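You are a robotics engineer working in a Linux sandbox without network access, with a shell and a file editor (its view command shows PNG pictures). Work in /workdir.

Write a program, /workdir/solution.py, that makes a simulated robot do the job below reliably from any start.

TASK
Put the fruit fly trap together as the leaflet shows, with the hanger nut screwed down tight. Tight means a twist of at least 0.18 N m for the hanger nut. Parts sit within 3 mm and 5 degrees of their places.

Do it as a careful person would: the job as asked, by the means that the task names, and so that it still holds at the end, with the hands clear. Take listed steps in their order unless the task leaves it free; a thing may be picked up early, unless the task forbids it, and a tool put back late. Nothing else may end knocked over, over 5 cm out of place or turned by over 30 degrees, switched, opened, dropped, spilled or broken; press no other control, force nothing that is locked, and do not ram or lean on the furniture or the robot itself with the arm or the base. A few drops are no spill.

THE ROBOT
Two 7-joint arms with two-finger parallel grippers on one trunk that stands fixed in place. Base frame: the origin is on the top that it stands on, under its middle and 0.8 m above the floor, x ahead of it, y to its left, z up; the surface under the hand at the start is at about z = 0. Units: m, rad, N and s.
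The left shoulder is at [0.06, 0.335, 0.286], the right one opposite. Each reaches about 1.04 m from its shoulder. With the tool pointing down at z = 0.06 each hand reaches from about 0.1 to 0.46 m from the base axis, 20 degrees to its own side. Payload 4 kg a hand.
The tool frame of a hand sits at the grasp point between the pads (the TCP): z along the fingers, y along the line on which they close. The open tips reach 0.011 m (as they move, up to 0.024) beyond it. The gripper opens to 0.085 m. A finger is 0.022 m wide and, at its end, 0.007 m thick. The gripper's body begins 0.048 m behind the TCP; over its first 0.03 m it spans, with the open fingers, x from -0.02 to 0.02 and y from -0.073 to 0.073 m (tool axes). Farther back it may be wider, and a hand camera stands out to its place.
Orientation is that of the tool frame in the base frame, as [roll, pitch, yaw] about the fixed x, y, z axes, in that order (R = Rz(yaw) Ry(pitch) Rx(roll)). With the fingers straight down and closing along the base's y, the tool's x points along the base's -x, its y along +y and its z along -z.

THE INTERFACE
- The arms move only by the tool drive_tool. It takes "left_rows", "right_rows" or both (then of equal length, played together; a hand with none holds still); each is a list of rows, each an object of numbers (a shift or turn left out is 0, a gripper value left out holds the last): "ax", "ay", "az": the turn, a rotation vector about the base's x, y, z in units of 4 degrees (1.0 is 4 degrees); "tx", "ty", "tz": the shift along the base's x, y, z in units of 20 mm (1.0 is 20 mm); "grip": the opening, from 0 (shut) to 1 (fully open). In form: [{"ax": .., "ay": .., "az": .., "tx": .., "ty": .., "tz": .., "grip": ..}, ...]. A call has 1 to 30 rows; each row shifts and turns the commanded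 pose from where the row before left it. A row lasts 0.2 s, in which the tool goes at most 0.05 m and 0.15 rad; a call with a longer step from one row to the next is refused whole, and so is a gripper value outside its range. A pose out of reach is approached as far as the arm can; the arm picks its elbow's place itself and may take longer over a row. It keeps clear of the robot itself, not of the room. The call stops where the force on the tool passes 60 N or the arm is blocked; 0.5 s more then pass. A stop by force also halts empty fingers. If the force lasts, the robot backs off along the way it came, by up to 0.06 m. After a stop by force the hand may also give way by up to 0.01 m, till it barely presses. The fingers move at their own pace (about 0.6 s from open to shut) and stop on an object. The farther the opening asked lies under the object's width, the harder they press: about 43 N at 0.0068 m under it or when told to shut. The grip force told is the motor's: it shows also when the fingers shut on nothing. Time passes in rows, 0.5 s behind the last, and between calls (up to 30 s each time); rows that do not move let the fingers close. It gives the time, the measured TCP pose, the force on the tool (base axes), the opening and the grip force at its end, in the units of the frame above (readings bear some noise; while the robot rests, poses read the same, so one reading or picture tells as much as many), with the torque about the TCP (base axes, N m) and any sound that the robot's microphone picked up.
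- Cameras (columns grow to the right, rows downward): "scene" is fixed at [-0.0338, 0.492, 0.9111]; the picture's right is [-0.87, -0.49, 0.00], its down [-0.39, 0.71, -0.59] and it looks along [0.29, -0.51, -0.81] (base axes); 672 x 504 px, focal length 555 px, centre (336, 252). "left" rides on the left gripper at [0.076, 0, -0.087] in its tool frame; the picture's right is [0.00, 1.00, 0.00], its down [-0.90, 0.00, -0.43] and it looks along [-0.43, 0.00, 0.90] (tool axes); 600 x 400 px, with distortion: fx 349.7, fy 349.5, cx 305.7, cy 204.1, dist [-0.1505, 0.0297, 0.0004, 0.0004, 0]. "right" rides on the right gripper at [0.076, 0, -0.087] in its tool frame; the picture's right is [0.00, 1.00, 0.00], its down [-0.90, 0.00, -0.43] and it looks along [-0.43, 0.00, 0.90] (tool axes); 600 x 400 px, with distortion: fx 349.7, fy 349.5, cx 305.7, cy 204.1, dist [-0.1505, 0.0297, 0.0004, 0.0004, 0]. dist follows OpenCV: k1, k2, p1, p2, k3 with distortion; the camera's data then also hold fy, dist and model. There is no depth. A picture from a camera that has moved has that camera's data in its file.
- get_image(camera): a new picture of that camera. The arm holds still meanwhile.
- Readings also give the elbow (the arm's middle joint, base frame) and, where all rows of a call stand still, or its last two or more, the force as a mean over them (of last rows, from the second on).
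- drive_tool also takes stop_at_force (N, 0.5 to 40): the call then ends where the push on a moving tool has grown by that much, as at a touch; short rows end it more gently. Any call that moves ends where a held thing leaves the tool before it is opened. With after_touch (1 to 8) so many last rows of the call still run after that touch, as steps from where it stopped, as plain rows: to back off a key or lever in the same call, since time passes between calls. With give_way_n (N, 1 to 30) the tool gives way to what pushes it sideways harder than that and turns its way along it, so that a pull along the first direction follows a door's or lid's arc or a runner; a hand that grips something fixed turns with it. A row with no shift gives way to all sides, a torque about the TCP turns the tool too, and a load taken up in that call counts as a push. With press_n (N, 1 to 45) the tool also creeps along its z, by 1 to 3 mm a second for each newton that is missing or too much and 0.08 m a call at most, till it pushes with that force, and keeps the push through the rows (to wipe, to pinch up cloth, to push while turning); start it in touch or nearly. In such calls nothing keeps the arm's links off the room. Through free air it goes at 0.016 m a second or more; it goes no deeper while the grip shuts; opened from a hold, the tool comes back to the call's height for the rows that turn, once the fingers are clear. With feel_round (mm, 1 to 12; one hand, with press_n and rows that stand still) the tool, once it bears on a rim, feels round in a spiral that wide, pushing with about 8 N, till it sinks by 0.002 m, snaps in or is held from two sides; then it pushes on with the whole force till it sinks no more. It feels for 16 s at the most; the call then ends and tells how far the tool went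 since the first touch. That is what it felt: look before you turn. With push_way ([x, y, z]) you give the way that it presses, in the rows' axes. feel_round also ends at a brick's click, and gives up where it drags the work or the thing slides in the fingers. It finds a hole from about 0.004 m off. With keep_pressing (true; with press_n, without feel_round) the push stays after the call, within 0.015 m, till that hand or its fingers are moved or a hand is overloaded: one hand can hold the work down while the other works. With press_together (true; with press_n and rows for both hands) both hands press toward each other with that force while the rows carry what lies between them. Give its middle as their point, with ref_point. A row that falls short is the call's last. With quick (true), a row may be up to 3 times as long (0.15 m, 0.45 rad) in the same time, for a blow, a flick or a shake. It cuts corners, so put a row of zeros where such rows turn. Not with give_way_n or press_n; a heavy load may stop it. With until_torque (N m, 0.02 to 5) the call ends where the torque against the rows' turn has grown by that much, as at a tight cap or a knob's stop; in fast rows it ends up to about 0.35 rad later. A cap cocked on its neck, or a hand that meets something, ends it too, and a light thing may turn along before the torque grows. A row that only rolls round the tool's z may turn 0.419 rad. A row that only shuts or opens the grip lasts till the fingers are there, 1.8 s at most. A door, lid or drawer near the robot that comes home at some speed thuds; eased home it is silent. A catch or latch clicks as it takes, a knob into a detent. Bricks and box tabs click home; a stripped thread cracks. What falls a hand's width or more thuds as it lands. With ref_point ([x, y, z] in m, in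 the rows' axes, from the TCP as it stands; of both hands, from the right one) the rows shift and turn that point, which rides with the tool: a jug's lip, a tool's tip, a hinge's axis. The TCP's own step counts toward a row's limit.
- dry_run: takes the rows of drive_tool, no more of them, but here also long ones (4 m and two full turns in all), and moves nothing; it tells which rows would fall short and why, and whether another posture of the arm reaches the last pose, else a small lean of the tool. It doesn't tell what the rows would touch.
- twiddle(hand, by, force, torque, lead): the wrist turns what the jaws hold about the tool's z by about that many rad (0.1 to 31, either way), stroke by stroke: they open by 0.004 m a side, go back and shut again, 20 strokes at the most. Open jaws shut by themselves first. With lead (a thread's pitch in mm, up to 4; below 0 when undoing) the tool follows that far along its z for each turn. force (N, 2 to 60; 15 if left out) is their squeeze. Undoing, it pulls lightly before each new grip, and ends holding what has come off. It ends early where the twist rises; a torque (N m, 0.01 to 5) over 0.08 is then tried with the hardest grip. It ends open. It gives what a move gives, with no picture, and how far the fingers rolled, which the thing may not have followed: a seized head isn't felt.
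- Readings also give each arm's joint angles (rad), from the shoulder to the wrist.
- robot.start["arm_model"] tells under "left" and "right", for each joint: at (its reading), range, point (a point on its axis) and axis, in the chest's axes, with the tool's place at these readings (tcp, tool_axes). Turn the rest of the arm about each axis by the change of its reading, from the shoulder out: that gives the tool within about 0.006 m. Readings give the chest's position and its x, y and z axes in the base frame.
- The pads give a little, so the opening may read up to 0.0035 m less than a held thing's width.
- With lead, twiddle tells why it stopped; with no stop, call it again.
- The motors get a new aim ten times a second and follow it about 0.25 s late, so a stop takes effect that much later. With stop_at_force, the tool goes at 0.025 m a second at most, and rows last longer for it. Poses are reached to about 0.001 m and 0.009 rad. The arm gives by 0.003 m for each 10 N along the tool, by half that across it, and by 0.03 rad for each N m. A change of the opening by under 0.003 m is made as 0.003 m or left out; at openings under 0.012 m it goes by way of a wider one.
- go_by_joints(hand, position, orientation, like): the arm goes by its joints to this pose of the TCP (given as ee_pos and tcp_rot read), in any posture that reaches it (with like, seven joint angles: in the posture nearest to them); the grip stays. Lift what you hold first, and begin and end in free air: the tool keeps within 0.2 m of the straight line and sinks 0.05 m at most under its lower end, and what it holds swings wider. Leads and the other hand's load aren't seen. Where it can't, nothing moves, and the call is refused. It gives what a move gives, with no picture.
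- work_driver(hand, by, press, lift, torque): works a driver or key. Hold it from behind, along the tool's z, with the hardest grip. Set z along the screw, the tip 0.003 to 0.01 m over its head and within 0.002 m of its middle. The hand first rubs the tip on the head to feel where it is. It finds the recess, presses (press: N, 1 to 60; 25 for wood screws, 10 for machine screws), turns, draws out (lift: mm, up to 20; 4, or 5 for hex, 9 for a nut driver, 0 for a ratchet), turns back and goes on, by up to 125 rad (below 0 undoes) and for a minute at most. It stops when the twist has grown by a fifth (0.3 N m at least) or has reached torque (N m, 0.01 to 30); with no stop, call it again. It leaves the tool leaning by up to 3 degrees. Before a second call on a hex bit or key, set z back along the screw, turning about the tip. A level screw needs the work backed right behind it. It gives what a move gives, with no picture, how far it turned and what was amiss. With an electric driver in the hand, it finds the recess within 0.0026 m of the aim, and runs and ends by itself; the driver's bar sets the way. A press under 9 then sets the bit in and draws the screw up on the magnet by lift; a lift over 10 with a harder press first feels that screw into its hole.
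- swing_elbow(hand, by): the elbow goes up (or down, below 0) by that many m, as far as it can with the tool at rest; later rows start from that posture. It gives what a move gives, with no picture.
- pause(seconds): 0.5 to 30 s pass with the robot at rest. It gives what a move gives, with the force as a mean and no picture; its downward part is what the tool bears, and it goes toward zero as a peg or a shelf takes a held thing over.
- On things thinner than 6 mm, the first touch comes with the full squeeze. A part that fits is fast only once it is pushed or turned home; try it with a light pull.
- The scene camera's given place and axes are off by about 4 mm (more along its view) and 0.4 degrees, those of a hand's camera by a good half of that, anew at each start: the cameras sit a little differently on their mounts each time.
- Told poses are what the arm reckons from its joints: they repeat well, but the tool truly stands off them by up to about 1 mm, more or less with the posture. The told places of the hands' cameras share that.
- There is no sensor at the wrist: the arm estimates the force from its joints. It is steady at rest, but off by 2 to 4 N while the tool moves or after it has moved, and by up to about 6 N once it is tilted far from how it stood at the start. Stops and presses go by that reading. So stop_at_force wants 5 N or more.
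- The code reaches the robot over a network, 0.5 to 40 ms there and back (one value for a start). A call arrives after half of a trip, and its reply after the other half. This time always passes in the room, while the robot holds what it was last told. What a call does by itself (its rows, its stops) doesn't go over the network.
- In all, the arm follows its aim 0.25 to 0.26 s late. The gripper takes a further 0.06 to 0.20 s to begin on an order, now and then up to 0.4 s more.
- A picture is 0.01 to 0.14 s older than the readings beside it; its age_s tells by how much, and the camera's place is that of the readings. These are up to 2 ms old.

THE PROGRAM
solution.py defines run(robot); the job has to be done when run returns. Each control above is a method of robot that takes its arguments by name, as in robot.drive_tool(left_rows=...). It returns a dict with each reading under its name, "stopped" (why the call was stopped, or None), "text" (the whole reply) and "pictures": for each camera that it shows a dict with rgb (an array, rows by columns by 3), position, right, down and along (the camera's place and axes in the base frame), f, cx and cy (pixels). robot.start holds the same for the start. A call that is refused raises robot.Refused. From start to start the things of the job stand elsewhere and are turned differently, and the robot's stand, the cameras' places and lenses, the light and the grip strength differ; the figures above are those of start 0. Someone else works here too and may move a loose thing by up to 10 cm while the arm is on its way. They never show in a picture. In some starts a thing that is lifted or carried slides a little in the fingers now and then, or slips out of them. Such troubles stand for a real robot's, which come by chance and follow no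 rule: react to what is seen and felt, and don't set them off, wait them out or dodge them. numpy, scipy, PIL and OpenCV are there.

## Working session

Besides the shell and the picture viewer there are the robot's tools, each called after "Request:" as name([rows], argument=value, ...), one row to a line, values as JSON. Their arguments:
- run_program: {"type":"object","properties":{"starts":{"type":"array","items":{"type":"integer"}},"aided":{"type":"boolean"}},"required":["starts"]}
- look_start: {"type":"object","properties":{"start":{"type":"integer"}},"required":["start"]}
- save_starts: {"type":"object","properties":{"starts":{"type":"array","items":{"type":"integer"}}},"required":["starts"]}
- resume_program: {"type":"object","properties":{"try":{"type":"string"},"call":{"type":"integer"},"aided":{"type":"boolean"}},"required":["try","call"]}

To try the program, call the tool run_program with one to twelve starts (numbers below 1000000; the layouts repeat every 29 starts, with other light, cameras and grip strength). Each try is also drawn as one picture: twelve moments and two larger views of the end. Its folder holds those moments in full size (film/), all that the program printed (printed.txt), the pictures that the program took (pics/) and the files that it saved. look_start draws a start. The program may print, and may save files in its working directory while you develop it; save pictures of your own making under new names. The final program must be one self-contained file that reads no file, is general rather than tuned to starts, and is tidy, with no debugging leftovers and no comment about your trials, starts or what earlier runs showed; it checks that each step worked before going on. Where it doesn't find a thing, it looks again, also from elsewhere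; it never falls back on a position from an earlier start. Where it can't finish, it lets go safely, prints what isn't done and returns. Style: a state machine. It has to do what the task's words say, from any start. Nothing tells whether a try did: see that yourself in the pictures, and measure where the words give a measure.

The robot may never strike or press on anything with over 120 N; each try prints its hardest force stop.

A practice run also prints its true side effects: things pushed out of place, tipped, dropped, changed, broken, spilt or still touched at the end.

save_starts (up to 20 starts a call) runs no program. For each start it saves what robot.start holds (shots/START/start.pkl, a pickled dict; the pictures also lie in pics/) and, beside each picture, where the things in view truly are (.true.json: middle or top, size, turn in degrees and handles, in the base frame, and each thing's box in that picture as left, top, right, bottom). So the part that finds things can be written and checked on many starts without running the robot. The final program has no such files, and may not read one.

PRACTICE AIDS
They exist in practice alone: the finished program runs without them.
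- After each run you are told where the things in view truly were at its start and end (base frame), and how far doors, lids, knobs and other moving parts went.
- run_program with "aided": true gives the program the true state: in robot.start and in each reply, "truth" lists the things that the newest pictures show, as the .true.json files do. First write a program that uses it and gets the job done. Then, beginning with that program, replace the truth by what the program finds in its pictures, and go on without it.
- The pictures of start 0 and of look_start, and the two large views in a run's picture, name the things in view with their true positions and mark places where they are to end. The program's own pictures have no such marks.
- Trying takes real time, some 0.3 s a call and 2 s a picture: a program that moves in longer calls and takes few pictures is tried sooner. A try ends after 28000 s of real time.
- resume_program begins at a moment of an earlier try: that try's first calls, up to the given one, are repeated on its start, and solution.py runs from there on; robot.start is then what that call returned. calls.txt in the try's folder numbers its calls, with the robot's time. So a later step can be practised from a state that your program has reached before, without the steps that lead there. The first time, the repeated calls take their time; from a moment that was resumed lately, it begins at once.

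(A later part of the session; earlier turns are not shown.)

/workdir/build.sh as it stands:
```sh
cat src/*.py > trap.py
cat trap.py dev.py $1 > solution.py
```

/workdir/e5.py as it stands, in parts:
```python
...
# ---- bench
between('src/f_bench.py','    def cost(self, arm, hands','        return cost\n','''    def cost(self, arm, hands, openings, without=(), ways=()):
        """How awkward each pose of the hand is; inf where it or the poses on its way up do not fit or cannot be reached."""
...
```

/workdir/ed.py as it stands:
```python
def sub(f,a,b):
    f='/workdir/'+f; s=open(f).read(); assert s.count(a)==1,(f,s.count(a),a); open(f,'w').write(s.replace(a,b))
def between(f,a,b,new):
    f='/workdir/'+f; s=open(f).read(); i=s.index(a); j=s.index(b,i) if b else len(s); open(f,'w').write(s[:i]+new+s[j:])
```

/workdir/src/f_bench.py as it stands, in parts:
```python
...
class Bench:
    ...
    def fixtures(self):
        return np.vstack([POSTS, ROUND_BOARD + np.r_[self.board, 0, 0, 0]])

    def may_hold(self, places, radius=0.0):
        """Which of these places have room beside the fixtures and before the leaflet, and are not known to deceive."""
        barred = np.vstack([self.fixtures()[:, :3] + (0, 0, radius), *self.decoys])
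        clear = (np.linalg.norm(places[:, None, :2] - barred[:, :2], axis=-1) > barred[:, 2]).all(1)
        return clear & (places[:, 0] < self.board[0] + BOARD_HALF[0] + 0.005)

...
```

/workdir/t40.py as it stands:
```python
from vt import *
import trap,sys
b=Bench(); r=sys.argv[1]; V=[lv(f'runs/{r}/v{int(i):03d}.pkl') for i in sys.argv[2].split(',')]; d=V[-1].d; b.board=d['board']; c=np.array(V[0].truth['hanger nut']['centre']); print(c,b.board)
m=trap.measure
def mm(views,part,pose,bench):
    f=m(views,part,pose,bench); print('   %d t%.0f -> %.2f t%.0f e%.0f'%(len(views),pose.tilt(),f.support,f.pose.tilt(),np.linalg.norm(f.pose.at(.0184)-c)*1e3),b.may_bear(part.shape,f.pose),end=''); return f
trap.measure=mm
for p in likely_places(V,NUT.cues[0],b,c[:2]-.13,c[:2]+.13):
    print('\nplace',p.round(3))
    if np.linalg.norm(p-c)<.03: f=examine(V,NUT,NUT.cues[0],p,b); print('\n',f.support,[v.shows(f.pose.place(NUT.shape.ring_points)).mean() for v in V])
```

```bash
cd /workdir && export OMP_NUM_THREADS=1 && python - <<'E'
from ed import *
sub('src/f_bench.py',"        barred = np.vstack([self.fixtures()[:, :3] + (0, 0, radius), *self.decoys])\n","        feet = self.fixtures()[self.fixtures()[:, 3] == 0, :3]\n        barred = np.vstack([feet + (0, 0, radius), *self.decoys])\n")
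E
sh build.sh; python t40.py 030_start2 62,63 2>&1 | tail -4 | cut -c1-100; (timeout 500 python -u mock.py 18 slip:nut:2 > o1.txt 2>&1 &); cp solution.py /tmp/sol_plain.py; timeout 500 python -u mock.py 5 late:ring:1 slip:plate:3 > o2.txt 2>&1; sleep 15; grep -v "threaded\|swing" o1.txt o2.txt; grep -c BUG mk/18/log.txt mk/5/log.txt
```

```text
place [0.192 0.378 0.029]

place [0.148 0.408 0.029]
o1.txt:strainer disc: in place
o1.txt:lure holder: in place
o1.txt:lure ring: in place
o1.txt:sleeve: in place
o1.txt:entry plate: in place
o1.txt:rain shield: in place
o1.txt:** dropped hanger nut [0.165 0.396 0.062]
o1.txt:hanger nut, grasp: the right arm was stopped: stopped: left the tool
o1.txt:** miss hanger nut e 7.37
o1.txt:** miss hanger nut e 7.37
o1.txt:hanger nut: in place
o1.txt:The trap is together and the hanger nut is tight.
o1.txt:18 t 799 on 7 turns 2064 pics 82 calls 447 cpu 94
o2.txt:strainer disc: in place
o2.txt:lure holder: in place
o2.txt:** moved lure ring [0.06  0.043 0.   ]
o2.txt:lure ring: in place
o2.txt:sleeve: in place
o2.txt:** dropped entry plate [ 0.273 -0.046  0.065]
o2.txt:entry plate, grasp: the left arm was stopped: stopped: left the tool
o2.txt:entry plate: in place
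o2.txt:rain shield: in place
o2.txt:** miss hanger nut e 7.76
o2.txt:** miss hanger nut e 7.76
o2.txt:hanger nut: in place
o2.txt:The trap is together and the hanger nut is tight.
o2.txt:5 t 851 on 7 turns 2062 pics 80 calls 440 cpu 89
mk/18/log.txt:0
mk/5/log.txt:0
```

```bash
cd /workdir && export OMP_NUM_THREADS=1 && sh build.sh x_drop.py; timeout 100 python -u mock.py 20 2>&1 | grep -v "swing" | head -20; grep "DROP\|BUG" mk/20/log.txt
```

```text
** dropped strainer disc [ 0.198 -0.161  0.162]
strainer disc, align: the right arm was stopped: the held thing left the tool (dev)
** threaded strainer disc e 0.05
strainer disc: in place
** dropped lure holder [ 0.33  -0.256  0.214]
lure holder, align: the right arm was stopped: the held thing left the tool (dev)
** threaded lure holder e 0.19
lure holder: in place
** dropped lure ring [0.254 0.162 0.226]
lure ring, align: the left arm was stopped: the held thing left the tool (dev)
lure ring, approach: neither hand has room to take it
lure ring, locate: the lure ring is not to be seen
lure ring, inspect: it is not on the trap
lure ring, approach: neither hand has room to take it
lure ring, locate: the lure ring is not to be seen
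lure ring, inspect: it is not on the trap
lure ring, approach: neither hand has room to take it
lure ring, locate: the lure ring is not to be seen
Not done: lure ring, sleeve, entry plate, rain shield, hanger nut.
20 t 612 on 2 turns 0 pics 81 calls 339 cpu 62
[ 66   123] DROP strainer disc align [210.0, -159.2, 265.0]
[124   216] DROP lure holder align [330.0, -246.8, 265.0]
[190   338] DROP lure ring align [236.1, 205.3, 265.0]
```

Request:
run_program(starts=[16,20,21,22,23,24,25,26,28,5,13,18], aided=true)

```text
start 16: the program ran to its end; ended at 1328 s after 671 calls; force stops 0; side effects: none; picture: runs/031_start16/film.png
truly, at the start (base frame, m): strainer disc middle [0.285, -0.195, 0.027], turned -90.0 degrees; lure holder middle [0.192, -0.169, 0.025], turned 60.0 degrees; lure ring middle [0.225, -0.302, 0.031], turned -178.0 degrees; trap sleeve middle [0.285, 0.183, 0.049], turned -90.0 degrees; entry plate middle [0.219, -0.063, 0.031], turned 101.0 degrees; rain shield middle [0.218, 0.309, 0.033], turned 0.0 degrees; sack top middle [0.704, -0.195, 0.332]; pouch top middle [0.519, -0.057, 0.127]; worm castings sack middle [0.643, -0.171, 0.106], turned -125.0 degrees; trap leaflet middle [0.483, 0.274, 0.167], turned -91.0 degrees; mycorrhizae pouch middle [0.459, -0.022, 0.054], turned -121.0 degrees; trap leaflet stand middle [0.478, 0.275, 0.017], turned -90.0 degrees; trap base middle [0.285, 0.055, 0.094], turned -90.0 degrees; trap work board middle [0.285, 0.055, 0.008], turned -90.0 degrees; potting scoop middle [0.335, -0.42, 0.021], turned -28.0 degrees; bottle cap middle [0.852, -0.04, 0.321], turned -122.0 degrees
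truly, at the end (base frame, m): strainer disc middle [0.286, 0.047, 0.043], turned 80.0 degrees; lure holder middle [0.287, 0.047, 0.065], turned -3.0 degrees; trap sleeve middle [0.286, 0.047, 0.079], turned -126.0 degrees; rain shield middle [0.286, 0.048, 0.143], turned 172.0 degrees; hanger nut middle [0.286, 0.047, 0.18], turned -126.0 degrees; grow bag rim middle [0.129, 0.636, 0.193]; open grow bag middle [0.129, 0.636, 0.077], turned -90.0 degrees; small spray bottle middle [0.27, -0.885, 0.112], turned 110.0 degrees; ball of twine middle [0.29, -0.73, 0.035], turned -90.0 degrees
strainer disc, align: the right arm was stopped: the held thing left the tool (dev)
strainer disc: in place
lure holder, align: the right arm was stopped: the held thing left the tool (dev)
lure holder: in place
lure ring, align: the right arm was stopped: the held thing left the tool (dev)
lure ring: in place
sleeve, thread: the left arm was stopped: the held thing left the tool (dev)
sleeve, inspect: it is not on the trap
sleeve: in place
entry plate, align: the left arm was stopped: the held thing left the tool (dev)
entry plate: in place
rain shield, align: the left arm was stopped: the held thing left the tool (dev)
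rain shield: in place
hanger nut, set_down: the right arm was stopped: the held thing left the tool (dev)
hanger nut, grasp: it is not between the fingers
hanger nut: in place
The trap is together and the hanger nut is tight.

start 20: the program ran to its end; ended at 748 s after 384 calls; force stops 0; side effects: none; picture: runs/031_start20/film.png
truly, at the start (base frame, m): strainer disc middle [0.21, -0.201, 0.027], turned 103.0 degrees; lure holder middle [0.33, -0.288, 0.025], turned -90.0 degrees; lure ring middle [0.206, -0.305, 0.031], turned -90.0 degrees; trap sleeve middle [0.228, 0.184, 0.049], turned 108.0 degrees; entry plate middle [0.285, -0.075, 0.031], turned -90.0 degrees; rain shield middle [0.295, 0.318, 0.033], turned -90.0 degrees; hanger nut middle [0.291, 0.418, 0.029], turned 16.0 degrees; pouch top middle [0.519, -0.057, 0.127]; sack top middle [0.704, -0.195, 0.332]; mycorrhizae pouch middle [0.459, -0.022, 0.054], turned -121.0 degrees; worm castings sack middle [0.643, -0.171, 0.106], turned -125.0 degrees; trap leaflet middle [0.483, 0.274, 0.167], turned -91.0 degrees; trap base middle [0.285, 0.055, 0.094], turned -90.0 degrees; trap work board middle [0.285, 0.055, 0.008], turned -90.0 degrees; potting scoop middle [0.335, -0.42, 0.021], turned -28.0 degrees; trap leaflet stand middle [0.478, 0.275, 0.017], turned -90.0 degrees
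truly, at the end (base frame, m): strainer disc middle [0.285, 0.055, 0.043], turned 156.0 degrees; lure holder middle [0.285, 0.054, 0.065], turned 150.0 degrees; lure ring middle [0.202, 0.183, 0.03], turned -169.0 degrees; trap sleeve middle [0.226, 0.188, 0.049], turned 108.0 degrees; entry plate middle [0.285, -0.075, 0.031], turned -90.0 degrees; rain shield middle [0.295, 0.318, 0.033], turned -90.0 degrees; hanger nut middle [0.291, 0.418, 0.029], turned 11.0 degrees; grow bag rim middle [0.129, 0.636, 0.193]; open grow bag middle [0.129, 0.636, 0.077], turned -90.0 degrees; small spray bottle middle [0.27, -0.885, 0.112], turned 110.0 degrees; ball of twine middle [0.29, -0.73, 0.035], turned -90.0 degrees
strainer disc, align: the right arm was stopped: the held thing left the tool (dev)
strainer disc: in place
lure holder, align: the right arm was stopped: the held thing left the tool (dev)
lure holder: in place
lure ring, align: the left arm was stopped: the held thing left the tool (dev)
lure ring, approach: neither hand has room to take it
lure ring, locate: the lure ring is not to be seen
lure ring, inspect: it is not on the trap
lure ring, approach: neither hand has room to take it
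lure ring, locate: the lure ring is not to be seen
lure ring, inspect: it is not on the trap
lure ring, approach: neither hand has room to take it
lure ring, locate: the lure ring is not to be seen
Not done: lure ring, sleeve, entry plate, rain shield, hanger nut.

start 21: the program ran to its end; ended at 1079 s after 521 calls; force stops 0; side effects: none; picture: runs/031_start21/film.png
truly, at the start (base frame, m): strainer disc middle [0.285, -0.245, 0.027], turned -90.0 degrees; lure holder middle [0.301, -0.33, 0.025], turned -38.0 degrees; lure ring middle [0.148, -0.266, 0.015], turned 87.0 degrees; trap sleeve middle [0.285, 0.133, 0.049], turned -90.0 degrees; entry plate middle [0.285, -0.125, 0.031], turned -90.0 degrees; rain shield middle [0.295, 0.268, 0.033], turned -90.0 degrees; hanger nut middle [0.208, 0.298, 0.029], turned 54.0 degrees; pouch top middle [0.519, -0.107, 0.127]; trap leaflet middle [0.483, 0.224, 0.167], turned -91.0 degrees; mycorrhizae pouch middle [0.459, -0.072, 0.054], turned -121.0 degrees; sack top middle [0.704, -0.245, 0.332]; measuring spoon middle [0.51, 0.056, 0.004], turned -25.0 degrees; potting scoop middle [0.335, -0.47, 0.021], turned -28.0 degrees; bottle cap middle [0.833, 0.08, 0.321], turned -87.0 degrees; trap base middle [0.285, 0.005, 0.094], turned -90.0 degrees; worm castings sack middle [0.643, -0.221, 0.106], turned -125.0 degrees
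truly, at the end (base frame, m): strainer disc middle [0.288, 0.004, 0.043], turned 119.0 degrees; lure holder middle [0.287, 0.004, 0.065], turned 29.0 degrees; lure ring middle [0.287, 0.004, 0.074], turned 176.0 degrees; trap sleeve middle [0.286, 0.004, 0.079], turned -67.0 degrees; entry plate middle [0.359, -0.1, 0.032], turned 119.0 degrees; rain shield middle [0.295, 0.268, 0.033], turned -90.0 degrees; hanger nut middle [0.206, 0.3, 0.029], turned 144.0 degrees; grow bag rim middle [0.129, 0.586, 0.193]; open grow bag middle [0.129, 0.586, 0.077], turned -90.0 degrees; small spray bottle middle [0.27, -0.935, 0.112], turned 110.0 degrees; ball of twine middle [0.29, -0.78, 0.035], turned -90.0 degrees; plant label middle [0.27, -0.615, 0.001], turned -75.0 degrees
strainer disc, align: the right arm was stopped: the held thing left the tool (dev)
strainer disc: in place
lure holder, align: the right arm was stopped: the held thing left the tool (dev)
lure holder: in place
lure ring, grasp: it is not between the fingers
lure ring, align: the right arm was stopped: the held thing left the tool (dev)
lure ring: in place
sleeve, align: the left arm was stopped: the held thing left the tool (dev)
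sleeve: in place
entry plate, align: the left arm was stopped: the held thing left the tool (dev)
entry plate, approach: neither hand has room to take it
entry plate, locate: the entry plate is not to be seen
entry plate, inspect: it is not on the trap
entry plate, approach: neither hand has room to take it
entry plate, locate: the entry plate is not to be seen
entry plate, inspect: it is not on the trap
entry plate, approach: neither hand has room to take it
entry plate, locate: the entry plate is not to be seen
Not done: entry plate, rain shield, hanger nut.

start 22: the program ran to its end; ended at 904 s after 410 calls; force stops 1, the hardest at 71 N; side effects: trap leaflet is still touched; picture: runs/031_start22/film.png
truly, at the start (base frame, m): strainer disc middle [0.235, -0.245, 0.027], turned -90.0 degrees; lure holder middle [0.244, -0.35, 0.025], turned -94.0 degrees; lure ring middle [0.151, -0.202, 0.031], turned 11.0 degrees; trap sleeve middle [0.2, 0.119, 0.049], turned -79.0 degrees; entry plate middle [0.235, -0.125, 0.031], turned -90.0 degrees; rain shield middle [0.245, 0.268, 0.033], turned -90.0 degrees; hanger nut middle [0.26, 0.365, 0.029], turned -21.0 degrees; sack top middle [0.654, -0.245, 0.332]; pouch top middle [0.469, -0.107, 0.127]; worm castings sack middle [0.593, -0.221, 0.106], turned -125.0 degrees; trap leaflet middle [0.433, 0.224, 0.167], turned -91.0 degrees; full water bottle middle [0.783, 0.08, 0.163], turned -87.0 degrees; mycorrhizae pouch middle [0.409, -0.072, 0.054], turned -121.0 degrees; trap leaflet stand middle [0.428, 0.225, 0.017], turned -90.0 degrees; part-used water bottle middle [0.802, -0.09, 0.163], turned -122.0 degrees; potting scoop middle [0.285, -0.47, 0.021], turned -28.0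 degrees
truly, at the end (base frame, m): strainer disc middle [0.2, -0.051, 0.043], turned 131.0 degrees; lure holder middle [0.201, -0.05, 0.065], turned 128.0 degrees; lure ring middle [0.242, 0.04, 0.052], turned 19.0 degrees; trap sleeve middle [0.093, 0.182, 0.034], turned -54.0 degrees; entry plate middle [0.238, -0.138, 0.031], turned -87.0 degrees; rain shield middle [0.235, 0.274, 0.033], turned -90.0 degrees; grow bag rim middle [0.079, 0.586, 0.193]; open grow bag middle [0.079, 0.586, 0.077], turned -90.0 degrees; small spray bottle middle [0.22, -0.935, 0.112], turned 110.0 degrees; ball of twine middle [0.24, -0.78, 0.035], turned -90.0 degrees; plant label middle [0.22, -0.615, 0.001], turned -75.0 degrees
strainer disc, survey: the left arm was stopped: stopped (left hand): the force on the tool passed its limit at 71 N (the readings are from after the stop); the commanded pose is now the measured one
strainer disc, align: the right arm was stopped: the held thing left the tool (dev)
strainer disc: in place
lure holder, grasp: it is not between the fingers
lure holder, align: the right arm was stopped: the held thing left the tool (dev)
lure holder: in place
lure ring, align: the left arm was stopped: the held thing left the tool (dev)
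lure ring, approach: the hand met something on its way down
lure ring, approach: the hand met something on its way down
lure ring, approach: the hand met something on its way down
lure ring, approach: the hand met something on its way down
lure ring, locate: the left arm was stopped: stopped (left hand): the arm was blocked (upper arm on something outside); the commanded pose is now the measured one
lure ring, inspect: it is not on the trap
lure ring, approach: the hand met something on its way down
lure ring, approach: the hand met something on its way down
Not done: lure ring, sleeve, entry plate, rain shield, hanger nut.

start 23: the program ran to its end; ended at 584 s after 293 calls; force stops 0; side effects: none; picture: runs/031_start23/film.png
truly, at the start (base frame, m): strainer disc middle [0.285, -0.195, 0.027], turned -90.0 degrees; lure holder middle [0.33, -0.288, 0.025], turned -90.0 degrees; lure ring middle [0.273, -0.271, 0.031], turned -43.0 degrees; trap sleeve middle [0.266, 0.171, 0.049], turned 97.0 degrees; entry plate middle [0.285, -0.075, 0.031], turned -90.0 degrees; rain shield middle [0.295, 0.318, 0.033], turned -90.0 degrees; hanger nut middle [0.22, 0.43, 0.029], turned 62.0 degrees; sack top middle [0.704, -0.195, 0.332]; pouch top middle [0.519, -0.057, 0.127]; trap leaflet middle [0.483, 0.274, 0.167], turned -91.0 degrees; worm castings sack middle [0.643, -0.171, 0.106], turned -125.0 degrees; mycorrhizae pouch middle [0.459, -0.022, 0.054], turned -121.0 degrees; trap leaflet stand middle [0.478, 0.275, 0.017], turned -90.0 degrees; trap base middle [0.285, 0.055, 0.094], turned -90.0 degrees; potting scoop middle [0.335, -0.42, 0.021], turned -28.0 degrees; trap work board middle [0.285, 0.055, 0.008], turned -90.0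 degrees
truly, at the end (base frame, m): strainer disc middle [0.283, 0.054, 0.043], turned 107.0 degrees; lure holder middle [0.335, -0.333, 0.021], turned -88.0 degrees; lure ring middle [0.273, -0.271, 0.031], turned -43.0 degrees; trap sleeve middle [0.266, 0.171, 0.049], turned 97.0 degrees; entry plate middle [0.285, -0.074, 0.031], turned -90.0 degrees; rain shield middle [0.295, 0.318, 0.033], turned -90.0 degrees; hanger nut middle [0.22, 0.43, 0.029], turned 62.0 degrees; grow bag rim middle [0.129, 0.636, 0.193]; open grow bag middle [0.129, 0.636, 0.077], turned -90.0 degrees; small spray bottle middle [0.27, -0.885, 0.112], turned 110.0 degrees
strainer disc, align: the right arm was stopped: the held thing left the tool (dev)
strainer disc: in place
lure holder, align: the right arm was stopped: the held thing left the tool (dev)
lure holder, approach: it is not where it was seen
lure holder, locate: the lure holder is not to be seen
lure holder, inspect: it is not on the trap
lure holder, locate: the lure holder is not to be seen
lure holder, inspect: it is not on the trap
lure holder, approach: neither hand has room to take it
lure holder, locate: the lure holder is not to be seen
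lure holder, inspect: it is not on the trap
Not done: lure holder, lure ring, sleeve, entry plate, rain shield, hanger nut.

start 24: the program ran to its end; ended at 1001 s after 495 calls; force stops 0; side effects: none; picture: runs/031_start24/film.png
truly, at the start (base frame, m): strainer disc middle [0.285, -0.195, 0.027], turned -90.0 degrees; lure holder middle [0.306, -0.284, 0.025], turned -36.0 degrees; lure ring middle [0.16, -0.233, 0.015], turned -83.0 degrees; trap sleeve middle [0.231, 0.179, 0.049], turned 160.0 degrees; entry plate middle [0.285, -0.075, 0.031], turned -90.0 degrees; rain shield middle [0.295, 0.318, 0.033], turned -90.0 degrees; hanger nut middle [0.31, 0.408, 0.029], turned -32.0 degrees; pouch top middle [0.519, -0.057, 0.127]; trap leaflet middle [0.483, 0.274, 0.167], turned -91.0 degrees; sack top middle [0.704, -0.195, 0.332]; mycorrhizae pouch middle [0.459, -0.022, 0.054], turned -121.0 degrees; worm castings sack middle [0.643, -0.171, 0.106], turned -125.0 degrees; trap leaflet stand middle [0.478, 0.275, 0.017], turned -90.0 degrees; measuring spoon middle [0.51, 0.106, 0.004], turned -25.0 degrees; trap base middle [0.285, 0.055, 0.094], turned -90.0 degrees; trap work board middle [0.285, 0.055, 0.008], turned -90.0 degrees
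truly, at the end (base frame, m): strainer disc middle [0.284, 0.055, 0.043], turned 113.0 degrees; lure holder middle [0.285, 0.055, 0.065], turned -126.0 degrees; lure ring middle [0.285, 0.055, 0.074], turned 59.0 degrees; trap sleeve middle [0.285, 0.056, 0.079], turned 125.0 degrees; entry plate middle [0.389, -0.125, 0.029], turned -141.0 degrees; rain shield middle [0.295, 0.318, 0.033], turned -90.0 degrees; hanger nut middle [0.309, 0.406, 0.029], turned -121.0 degrees; grow bag rim middle [0.129, 0.636, 0.193]; open grow bag middle [0.129, 0.636, 0.077], turned -90.0 degrees; small spray bottle middle [0.27, -0.885, 0.112], turned 110.0 degrees
strainer disc, align: the right arm was stopped: the held thing left the tool (dev)
strainer disc: in place
lure holder, align: the right arm was stopped: the held thing left the tool (dev)
lure holder: in place
lure ring, grasp: the fingers met something on the way down
lure ring, set_down: the left arm was stopped: the held thing left the tool (dev)
lure ring: in place
sleeve, align: the left arm was stopped: the held thing left the tool (dev)
sleeve: in place
entry plate, align: the left arm was stopped: the held thing left the tool (dev)
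entry plate, locate: the entry plate is not to be seen
entry plate, inspect: it is not on the trap
entry plate, locate: the entry plate is not to be seen
entry plate, inspect: it is not on the trap
entry plate, locate: the entry plate is not to be seen
entry plate, inspect: it is not on the trap
entry plate, approach: it is not where it was seen
entry plate, locate: the entry plate is not to be seen
Not done: entry plate, rain shield, hanger nut.

start 25: the program ran to its end; ended at 673 s after 293 calls; force stops 0; side effects: none; picture: runs/031_start25/film.png
truly, at the start (base frame, m): strainer disc middle [0.193, -0.317, 0.027], turned -10.0 degrees; lure holder middle [0.28, -0.338, 0.025], turned -90.0 degrees; lure ring middle [0.109, -0.117, 0.015], turned 88.0 degrees; trap sleeve middle [0.204, 0.13, 0.049], turned 55.0 degrees; entry plate middle [0.235, -0.125, 0.031], turned -90.0 degrees; rain shield middle [0.245, 0.268, 0.033], turned -90.0 degrees; trap leaflet middle [0.433, 0.224, 0.167], turned -91.0 degrees; sack top middle [0.654, -0.245, 0.332]; pouch top middle [0.469, -0.107, 0.127]; worm castings sack middle [0.593, -0.221, 0.106], turned -125.0 degrees; trap leaflet stand middle [0.428, 0.225, 0.017], turned -90.0 degrees; mycorrhizae pouch middle [0.409, -0.072, 0.054], turned -121.0 degrees; bottle cap middle [0.783, 0.08, 0.321], turned -87.0 degrees; trap base middle [0.235, 0.005, 0.094], turned -90.0 degrees; potting scoop middle [0.285, -0.47, 0.021], turned -28.0 degrees; trap work board middle [0.235, 0.005, 0.008], turned -90.0 degrees
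truly, at the end (base frame, m): strainer disc middle [0.236, 0.005, 0.043], turned -73.0 degrees; lure holder middle [0.282, -0.382, 0.022], turned -90.0 degrees; lure ring middle [0.109, -0.117, 0.015], turned 88.0 degrees; trap sleeve middle [0.204, 0.13, 0.049], turned 55.0 degrees; entry plate middle [0.235, -0.125, 0.031], turned -90.0 degrees; rain shield middle [0.245, 0.268, 0.033], turned -90.0 degrees; grow bag rim middle [0.079, 0.586, 0.193]; open grow bag middle [0.079, 0.586, 0.077], turned -90.0 degrees; small spray bottle middle [0.22, -0.935, 0.112], turned 110.0 degrees; ball of twine middle [0.24, -0.78, 0.035], turned -90.0 degrees; plant label middle [0.22, -0.615, 0.001], turned -75.0 degrees
strainer disc, align: the right arm was stopped: the held thing left the tool (dev)
strainer disc: in place
lure holder, align: the right arm was stopped: the held thing left the tool (dev)
lure holder, approach: it is not where it was seen
lure holder, locate: the lure holder is not to be seen
lure holder, inspect: it is not on the trap
lure holder, locate: the lure holder is not to be seen
lure holder, inspect: it is not on the trap
lure holder, locate: the lure holder is not to be seen
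lure holder, inspect: it is not on the trap
lure holder, approach: it is not where it was seen
Not done: lure holder, lure ring, sleeve, entry plate, rain shield, hanger nut.

start 26: the program ran to its end; ended at 964 s after 463 calls; force stops 0; side effects: none; picture: runs/031_start26/film.png
truly, at the start (base frame, m): strainer disc middle [0.285, -0.195, 0.027], turned -90.0 degrees; lure holder middle [0.33, -0.288, 0.025], turned -90.0 degrees; trap sleeve middle [0.213, 0.181, 0.049], turned -135.0 degrees; entry plate middle [0.285, -0.075, 0.031], turned -90.0 degrees; rain shield middle [0.295, 0.318, 0.033], turned -90.0 degrees; hanger nut middle [0.32, 0.187, 0.029], turned 32.0 degrees; sack top middle [0.704, -0.195, 0.332]; pouch top middle [0.519, -0.057, 0.127]; worm castings sack middle [0.643, -0.171, 0.106], turned -125.0 degrees; trap leaflet middle [0.483, 0.274, 0.167], turned -91.0 degrees; mycorrhizae pouch middle [0.459, -0.022, 0.054], turned -121.0 degrees; potting scoop middle [0.335, -0.42, 0.021], turned -28.0 degrees; trap base middle [0.285, 0.055, 0.094], turned -90.0 degrees; trap work board middle [0.285, 0.055, 0.008], turned -90.0 degrees; trap leaflet stand middle [0.478, 0.275, 0.017], turned -90.0 degrees; measuring jug middle [0.5, -0.61, 0.073], turned -130.0 degrees
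truly, at the end (base frame, m): strainer disc middle [0.287, 0.057, 0.043], turned -50.0 degrees; lure holder middle [0.288, 0.057, 0.065], turned -41.0 degrees; lure ring middle [0.288, 0.057, 0.074], turned -134.0 degrees; trap sleeve middle [0.286, 0.056, 0.081], turned -97.0 degrees; entry plate middle [0.285, -0.074, 0.031], turned -90.0 degrees; rain shield middle [0.295, 0.318, 0.033], turned -90.0 degrees; hanger nut middle [0.319, 0.189, 0.029], turned 122.0 degrees; grow bag rim middle [0.129, 0.636, 0.193]; open grow bag middle [0.129, 0.636, 0.077], turned -90.0 degrees; small spray bottle middle [0.27, -0.885, 0.112], turned 110.0 degrees; ball of twine middle [0.29, -0.73, 0.035], turned -90.0 degrees
strainer disc, align: the right arm was stopped: the held thing left the tool (dev)
strainer disc: in place
lure holder, align: the right arm was stopped: the held thing left the tool (dev)
lure holder: in place
lure ring, align: the right arm was stopped: the held thing left the tool (dev)
lure ring: in place
sleeve, align: the right arm was stopped: the held thing left the tool (dev)
sleeve, inspect: it is not on the trap
sleeve, inspect: it is not on the trap
sleeve, locate: the sleeve is not to be seen
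sleeve, inspect: it is not on the trap
sleeve, approach: the right arm fell short of its goal
sleeve, locate: the sleeve is not to be seen
sleeve, inspect: it is not on the trap
sleeve, approach: the left arm fell short of its goal
Not done: sleeve, entry plate, rain shield, hanger nut.

start 28: the program ran to its end; ended at 1135 s after 577 calls; force stops 0; side effects: none; picture: runs/031_start28/film.png
truly, at the start (base frame, m): strainer disc middle [0.204, -0.252, 0.027], turned 139.0 degrees; lure holder middle [0.33, -0.338, 0.025], turned -90.0 degrees; lure ring middle [0.312, -0.218, 0.031], turned 50.0 degrees; trap sleeve middle [0.221, 0.123, 0.049], turned -93.0 degrees; entry plate middle [0.285, -0.125, 0.031], turned -90.0 degrees; rain shield middle [0.295, 0.268, 0.033], turned -90.0 degrees; hanger nut middle [0.353, 0.178, 0.029], turned -1.0 degrees; trap leaflet middle [0.483, 0.224, 0.167], turned -91.0 degrees; pouch top middle [0.519, -0.107, 0.127]; sack top middle [0.704, -0.245, 0.332]; potting scoop middle [0.335, -0.47, 0.021], turned -28.0 degrees; worm castings sack middle [0.643, -0.221, 0.106], turned -125.0 degrees; mycorrhizae pouch middle [0.459, -0.072, 0.054], turned -121.0 degrees; trap leaflet stand middle [0.478, 0.225, 0.017], turned -90.0 degrees; trap base middle [0.285, 0.005, 0.094], turned -90.0 degrees; measuring jug middle [0.5, -0.66, 0.073], turned -130.0 degrees
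truly, at the end (base frame, m): strainer disc middle [0.285, 0.005, 0.043], turned -1.0 degrees; lure holder middle [0.285, 0.005, 0.065], turned -52.0 degrees; lure ring middle [0.285, 0.004, 0.074], turned 90.0 degrees; trap sleeve middle [0.285, 0.004, 0.079], turned -82.0 degrees; entry plate middle [0.285, 0.004, 0.123], turned 49.0 degrees; rain shield middle [0.387, 0.002, 0.043], turned 159.0 degrees; hanger nut middle [0.353, 0.18, 0.029], turned 89.0 degrees; grow bag rim middle [0.129, 0.586, 0.193]; open grow bag middle [0.129, 0.586, 0.077], turned -90.0 degrees; small spray bottle middle [0.27, -0.935, 0.112], turned 110.0 degrees; ball of twine middle [0.29, -0.78, 0.035], turned -90.0 degrees; plant label middle [0.27, -0.615, 0.001], turned -75.0 degrees
strainer disc, align: the right arm was stopped: the held thing left the tool (dev)
strainer disc: in place
lure holder, align: the right arm was stopped: the held thing left the tool (dev)
lure holder: in place
lure ring, align: the right arm was stopped: the held thing left the tool (dev)
lure ring: in place
sleeve, align: the left arm was stopped: the held thing left the tool (dev)
sleeve: in place
entry plate, align: the left arm was stopped: the held thing left the tool (dev)
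entry plate: in place
rain shield, align: the left arm was stopped: the held thing left the tool (dev)
rain shield, locate: the rain shield is not to be seen
rain shield, inspect: it is not on the trap
rain shield, locate: the rain shield is not to be seen
rain shield, inspect: it is not on the trap
rain shield, locate: the rain shield is not to be seen
rain shield, inspect: it is not on the trap
rain shield, locate: the rain shield is not to be seen
rain shield, inspect: it is not on the trap
Not done: rain shield, hanger nut.

start 5: the program ran to its end; ended at 1109 s after 533 calls; force stops 0; side effects: none; picture: runs/031_start5/film.png
truly, at the start (base frame, m): strainer disc middle [0.278, -0.132, 0.027], turned 94.0 degrees; lure holder middle [0.33, -0.238, 0.025], turned -90.0 degrees; lure ring middle [0.154, -0.194, 0.015], turned -82.0 degrees; trap sleeve middle [0.285, 0.233, 0.049], turned -90.0 degrees; entry plate middle [0.285, -0.025, 0.031], turned -90.0 degrees; rain shield middle [0.295, 0.368, 0.033], turned -90.0 degrees; hanger nut middle [0.268, 0.555, 0.014], turned -101.0 degrees; trap leaflet middle [0.483, 0.324, 0.167], turned -91.0 degrees; pouch top middle [0.519, -0.007, 0.127]; trap leaflet stand middle [0.478, 0.325, 0.017], turned -90.0 degrees; mycorrhizae pouch middle [0.459, 0.028, 0.054], turned -121.0 degrees; trap base middle [0.285, 0.105, 0.094], turned -90.0 degrees; sack top middle [0.704, -0.145, 0.332]; trap work board middle [0.285, 0.105, 0.008], turned -90.0 degrees; measuring spoon middle [0.51, 0.156, 0.004], turned -25.0 degrees; worm castings sack middle [0.643, -0.121, 0.106], turned -125.0 degrees
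truly, at the end (base frame, m): 
strainer disc, align: the right arm was stopped: the held thing left the tool (dev)
strainer disc: in place
lure holder, align: the right arm was stopped: the held thing left the tool (dev)
lure holder: in place
lure ring, align: the left arm was stopped: the held thing left the tool (dev)
lure ring: in place
sleeve, align: the left arm was stopped: the held thing left the tool (dev)
sleeve: in place
entry plate, align: the left arm was stopped: the held thing left the tool (dev)
entry plate, approach: it does not keep its place
entry plate, set_down: the right arm was stopped: stopped (right hand): the held thing left the tool; the commanded pose is now the measured one
entry plate, grasp: it is not between the fingers
entry plate, approach: neither hand has room to take it
entry plate, locate: the entry plate is not to be seen
entry plate, inspect: it is not on the trap
entry plate, approach: neither hand has room to take it
entry plate, locate: the entry plate is not to be seen
Not done: entry plate, rain shield, hanger nut.

start 13: the program ran to its end; ended at 1672 s after 786 calls; force stops 0; side effects: none; picture: runs/031_start13/film.png
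truly, at the start (base frame, m): strainer disc middle [0.285, -0.245, 0.027], turned -90.0 degrees; lure holder middle [0.194, -0.251, 0.025], turned 0.0 degrees; lure ring middle [0.203, -0.307, 0.031], turned -148.0 degrees; trap sleeve middle [0.232, 0.132, 0.049], turned 130.0 degrees; entry plate middle [0.285, -0.125, 0.031], turned -90.0 degrees; rain shield middle [0.295, 0.268, 0.033], turned -90.0 degrees; hanger nut middle [0.306, 0.364, 0.029], turned 14.0 degrees; trap leaflet middle [0.483, 0.224, 0.167], turned -91.0 degrees; trap leaflet stand middle [0.478, 0.225, 0.017], turned -90.0 degrees; pouch top middle [0.519, -0.107, 0.127]; sack top middle [0.704, -0.245, 0.332]; mycorrhizae pouch middle [0.459, -0.072, 0.054], turned -121.0 degrees; trap base middle [0.285, 0.005, 0.094], turned -90.0 degrees; trap work board middle [0.285, 0.005, 0.008], turned -90.0 degrees; worm castings sack middle [0.643, -0.221, 0.106], turned -125.0 degrees; potting scoop middle [0.335, -0.47, 0.021], turned -28.0 degrees
truly, at the end (base frame, m): strainer disc middle [0.292, -0.002, 0.043], turned 100.0 degrees; trap sleeve middle [0.292, 0.0, 0.079], turned 165.0 degrees; rain shield middle [0.292, 0.0, 0.143], turned 73.0 degrees; hanger nut middle [0.292, -0.001, 0.18], turned 76.0 degrees; grow bag rim middle [0.129, 0.586, 0.193]; small spray bottle trigger middle [0.28, -0.964, 0.18], turned to -0.0 degrees (shut 0.0, open 20.0); open grow bag middle [0.129, 0.586, 0.077], turned -90.0 degrees; small spray bottle middle [0.27, -0.935, 0.112], turned 110.0 degrees; ball of twine middle [0.29, -0.78, 0.035], turned -90.0 degrees; plant label middle [0.27, -0.615, 0.001], turned -75.0 degrees
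truly, parts that move: small spray bottle trigger turns from 0 (shut) to 20 (open) degrees: -0 at the start, -0 to -0 on the way, -0 at the end
strainer disc, align: the right arm was stopped: the held thing left the tool (dev)
strainer disc: in place
lure holder, align: the right arm was stopped: the held thing left the tool (dev)
lure holder: in place
lure ring, align: the right arm was stopped: the held thing left the tool (dev)
lure ring, set_down: it has left the fingers
lure ring: in place
sleeve, grasp: the fingers met something on the way down
sleeve, align: the right arm was stopped: the held thing left the tool (dev)
sleeve: in place
entry plate, grasp: the right arm was stopped: stopped in row 6 (right hand): the held thing left the tool; the commanded pose is now the measured one
entry plate, grasp: the left arm was stopped: the held thing left the tool (dev)
entry plate: in place
rain shield, align: the left arm was stopped: the held thing left the tool (dev)
rain shield: in place
hanger nut, grasp: the right arm was stopped: the held thing left the tool (dev)
hanger nut, align: the left arm was stopped: stopped in row 5 (left hand): the held thing left the tool; the commanded pose is now the measured one
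hanger nut: in place
The trap is together and the hanger nut is tight.

start 18: the program ran to its end; ended at 901 s after 423 calls; force stops 0; side effects: none; picture: runs/031_start18/film.png
truly, at the start (base frame, m): strainer disc middle [0.235, -0.195, 0.027], turned -90.0 degrees; lure ring middle [0.221, -0.278, 0.031], turned 154.0 degrees; trap sleeve middle [0.16, 0.165, 0.049], turned 179.0 degrees; entry plate middle [0.235, -0.075, 0.031], turned -90.0 degrees; rain shield middle [0.245, 0.318, 0.033], turned -90.0 degrees; hanger nut middle [0.149, 0.413, 0.029], turned -152.0 degrees; sack top middle [0.654, -0.195, 0.332]; worm castings sack middle [0.593, -0.171, 0.106], turned -125.0 degrees; pouch top middle [0.469, -0.057, 0.127]; trap leaflet middle [0.433, 0.274, 0.167], turned -91.0 degrees; mycorrhizae pouch middle [0.409, -0.022, 0.054], turned -121.0 degrees; measuring spoon middle [0.46, 0.106, 0.004], turned -25.0 degrees; trap leaflet stand middle [0.428, 0.275, 0.017], turned -90.0 degrees; trap base middle [0.235, 0.055, 0.094], turned -90.0 degrees; part-used water bottle middle [0.802, -0.04, 0.163], turned -122.0 degrees; trap work board middle [0.235, 0.055, 0.008], turned -90.0 degrees
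truly, at the end (base frame, m): strainer disc middle [0.236, 0.054, 0.043], turned 112.0 degrees; lure holder middle [0.236, 0.054, 0.065], turned 16.0 degrees; lure ring middle [0.212, 0.125, 0.03], turned 96.0 degrees; trap sleeve middle [0.16, 0.165, 0.049], turned 179.0 degrees; entry plate middle [0.234, -0.076, 0.031], turned -91.0 degrees; rain shield middle [0.245, 0.318, 0.033], turned -90.0 degrees; hanger nut middle [0.148, 0.415, 0.029], turned 118.0 degrees; grow bag rim middle [0.079, 0.636, 0.193]; open grow bag middle [0.079, 0.636, 0.077], turned -90.0 degrees; small spray bottle middle [0.22, -0.885, 0.112], turned 110.0 degrees; ball of twine middle [0.24, -0.73, 0.035], turned -90.0 degrees; plant label middle [0.22, -0.565, 0.001], turned -75.0 degrees
strainer disc, align: the right arm was stopped: the held thing left the tool (dev)
strainer disc: in place
lure holder, set_down: the left arm was stopped: the held thing left the tool (dev)
lure holder: in place
lure ring, align: the right arm was stopped: the held thing left the tool (dev)
lure ring, approach: neither hand has room to take it
lure ring, locate: the lure ring is not to be seen
lure ring, inspect: it is not on the trap
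lure ring, approach: neither hand has room to take it
lure ring, locate: the lure ring is not to be seen
lure ring, inspect: it is not on the trap
lure ring, approach: neither hand has room to take it
lure ring, locate: the lure ring is not to be seen
Not done: lure ring, sleeve, entry plate, rain shield, hanger nut.
```

```bash
cd /workdir && sed -n 1,50p runs/031_start22/log.txt | cut -c1-230; sed -n 1,12p runs/031_start22/calls.txt | cut -c1-260; ls runs/031_start22/film
```

```text
[  0     0] clock 05:44:18
[  0     0] STATE survey strainer disc left  cost 0.0 cpu 0 real 0 board 
[  1     2]    go_by r   [286.4, -502.7, 331.0] h90 F [1.5, -0.1, -0.4] Tz -0.06 op 0.0853 
[  2     5]    go_by r   [99.3, -740.0, 380.2] h-0 F [1.5, -1.1, 1.9] Tz -0.01 op 0.0853 
[  4     8]    go_by l   [330.2, 141.1, 291.2] h-131 F [3.1, -0.9, 5.5] Tz -0.39 op 0.0853 stopped (left hand): the force on the tool passed its limit at 71 N (the readings are from after the stop); th
[  4     8] PRINT strainer disc, survey: the left arm was stopped: stopped (left hand): the force on the tool passed its limit at 71 N (the readings are from after the stop); the commanded pose is now the measured one
[  4     8] STATE recover strainer disc left  cost 0.2 cpu 0 real 20 board 
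[  5     9] STATE survey strainer disc left  cost 0.2 cpu 0 real 23 board 
[  6    12]    go_by l   [227.6, 46.7, 265.0] h-135 F [0.1, -0.2, -1.8] Tz 0.09 op 0.0853 
[  9    15]    go_by l   [198.2, 188.0, 265.1] h-135 F [0.4, -2.2, -1.3] Tz -0.07 op 0.0853 
[ 12    19]    go_by l   [231.4, 363.9, 264.8] h-90 F [2.1, 0.7, 0.1] Tz 0.06 op 0.0853 
[ 15    27]    go_by l   [153.6, 98.5, 265.3] h-45 F [0.9, -0.2, -0.3] Tz -0.02 op 0.0853 
[ 18    33]    go_by l   [126.3, 418.5, 422.2] h-22 F [2.2, 0.2, -0.4] Tz -0.05 op 0.0853 
[ 19    36]    go_by l   [100.2, 740.5, 379.5] h-0 F [3.2, -1.0, -0.6] Tz 0.09 op 0.0853 
[ 21    44]    go_by r   [276.6, -59.3, 264.8] h0 F [0.3, 0.1, 0.2] Tz 0.07 op 0.0853 
[ 23    45]   search [5] base sup 0.56 [198.5, -48.2, 93.6] t0 ERR [-2.5, 2.8, -0.4] tilt 0/0
[ 24    50]    go_by r   [188.1, -399.2, 322.5] h0 F [0.1, 0.2, 0.4] Tz -0.21 op 0.0853 
[ 25    54]    go_by r   [99.3, -740.0, 379.8] h-0 F [1.4, 0.6, 1.0] Tz -0.09 op 0.0853 
[ 27    60]    go_by l   [154.7, 355.5, 323.0] h27 F [2.0, 0.5, -0.8] Tz 0.02 op 0.0853 
[ 28    66]    go_by l   [208.6, -29.9, 264.4] h60 F [0.5, 0.6, -1.1] Tz 0.08 op 0.0853 
[ 30    72]    drive l {'stop_at_force': 12}  [207.8, -29.4, 159.1] h60 F [1.1, -0.8, 0.3] Tz 0.19 op 0.0853 
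[ 33    80]    go_by l   [209.3, -66.4, 265.0] h-60 F [3.7, 0.2, 1.4] Tz 0.06 op 0.0853 
[ 35    86]    drive l {'stop_at_force': 12}  [209.3, -66.2, 158.7] h-60 F [1.9, 1.8, 0.1] Tz 0.2 op 0.0853 
[ 38    93]    go_by l   [95.4, -164.6, 264.9] h-15 F [0.4, 0.1, -3.6] Tz 0.03 op 0.0853 
[ 42    95]   fit calibrate [6, 7, 8, 9] base sup 0.63 [201.5, -50.0, 15.0] d [3.0, -1.8, -0.0] t0.0 ERR [0.5, 1.0, -0.5] tilt 0/0 mount [-0.1, -0.2, 1.4] [0.3, 2.2, 7.6]
[ 43   102]    go_by l   [179.4, -18.5, 365.2] h-75 F [2.1, -0.9, -0.3] Tz -0.26 op 0.0853 
[ 44   109]    go_by l   [215.2, 136.6, 265.2] h-135 F [2.3, -0.5, 2.7] Tz 0.03 op 0.0853 
[ 47   124]    go_by l   [150.4, 219.9, 265.2] h75 F [1.8, 0.4, 0.2] Tz 0.03 op 0.0853 
[ 50   134]    go_by l   [125.7, 479.7, 322.7] h38 F [-0.2, -0.5, 0.1] Tz -0.1 op 0.0853 
[ 51   139]    go_by l   [100.2, 740.5, 379.7] h0 F [1.4, -0.2, -0.3] Tz 0.06 op 0.0853 
[ 53   144]    go_by r   [176.8, -216.8, 322.2] h30 F [1.5, -0.7, 0.3] Tz -0.15 op 0.0853 
[ 54   147]    go_by r   [211.1, -31.0, 264.7] h60 F [1.0, 0.5, 0.8] Tz -0.16 op 0.0853 
[ 56   153]    drive r {'stop_at_force': 12}  [211.4, -31.2, 159.8] h60 F [0.9, 1.3, 2.2] Tz 0.14 op 0.0853 
[ 59   160]    go_by r   [212.9, -68.4, 265.2] h-60 F [1.1, 0.0, 0.1] Tz -0.03 op 0.0853 
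[ 61   166]    drive r {'stop_at_force': 12}  [213.0, -68.2, 160.1] h-60 F [0.2, -0.6, 0.6] Tz -0.13 op 0.0853 
[ 64   171]    go_by r   [289.0, 80.6, 264.7] h-60 F [1.5, -0.2, 1.8] Tz -0.18 op 0.0853 
[ 68   174]   fit calibrate [12, 13, 14, 15] base sup 0.54 [200.0, -50.2, 15.1] d [-1.5, -0.2, 0.1] t0.0 ERR [-1.0, 0.8, -0.4] tilt 0/0 mount [0.9, -3.1, 1.3] [-6.8, 5.3, 2.8]
[ 69   189]    go_by r   [213.7, -233.6, 265.0] h135 F [0.3, -0.1, -0.5] Tz -0.04 op 0.0853 
[ 72   194]    go_by r   [151.5, -439.8, 265.4] h75 F [1.1, 1.1, 0.1] Tz -0.02 op 0.0853 
[ 74   194]   search [10, 11] entry plate sup 0.55 [238.3, -136.8, 31.1] t0 ERR [0.3, 1.2, 0.1] tilt 0/0
[ 74   194]   search [16, 17] entry plate sup 0.75 [237.6, -137.3, 31.3] t0 ERR [-0.4, 0.7, 0.3] tilt 0/0
[ 74   194]   search [10, 11] lure holder sup 0.38 [287.6, 35.2, 35.7] t93 ERR [43.6, 385.2, 10.7] tilt 93/0
[ 74   194]   search [16, 17] lure holder sup 0.63 [244.5, -349.3, 25.2] t0 ERR [0.5, 0.7, 0.2] tilt 0/0
[ 74   194]   search [16, 17] lure ring sup 0.70 [150.9, -201.4, 31.2] t0 ERR [-0.1, 0.6, 0.2] tilt 0/0
[ 74   194]   search [10, 11] strainer disc sup 0.50 [234.8, -243.6, 27.0] t0 ERR [-0.2, 1.4, 0.0] tilt 0/0
[ 74   194]   search [16, 17] strainer disc sup 0.49 [234.4, -244.1, 27.0] t0 ERR [-0.6, 0.9, -0.0] tilt 0/0
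[ 74   194]   search [10, 11] sleeve sup 0.26 [226.2, 38.3, 59.4] t90 ERR [133.2, -143.7, 25.4] tilt 90/0
[ 74   194]   search [16, 17] sleeve sup 0.30 [175.5, -333.8, 49.5] t93 ERR [82.5, -515.8, 15.5] tilt 93/0
[ 74   194]   search [10, 11] hanger nut sup 0.40 [257.9, 71.3, 33.4] t0 ERR [-3.1, -296.7, 4.4] tilt 0/90
[ 74   194]   search [16, 17] hanger nut sup 0.53 [219.5, 110.2, 32.4] t69 ERR [-41.5, -257.8, 3.4] tilt 69/90
1 2.4 s go_by_joints
2 4.9 s go_by_joints
3 5.8 s drive_tool
4 8.4 s go_by_joints
5 9.1 s drive_tool
6 12.0 s go_by_joints
7 12.9 s drive_tool
8 12.9 s get_image
9 14.7 s go_by_joints
10 15.6 s drive_tool
11 15.6 s get_image
12 19.0 s go_by_joints
00_0s.png
01_27s.png
02_66s.png
03_93s.png
04_134s.png
05_189s.png
06_294s.png
07_370s.png
08_466s.png
09_579s.png
10_760s.png
11_904s.png
```

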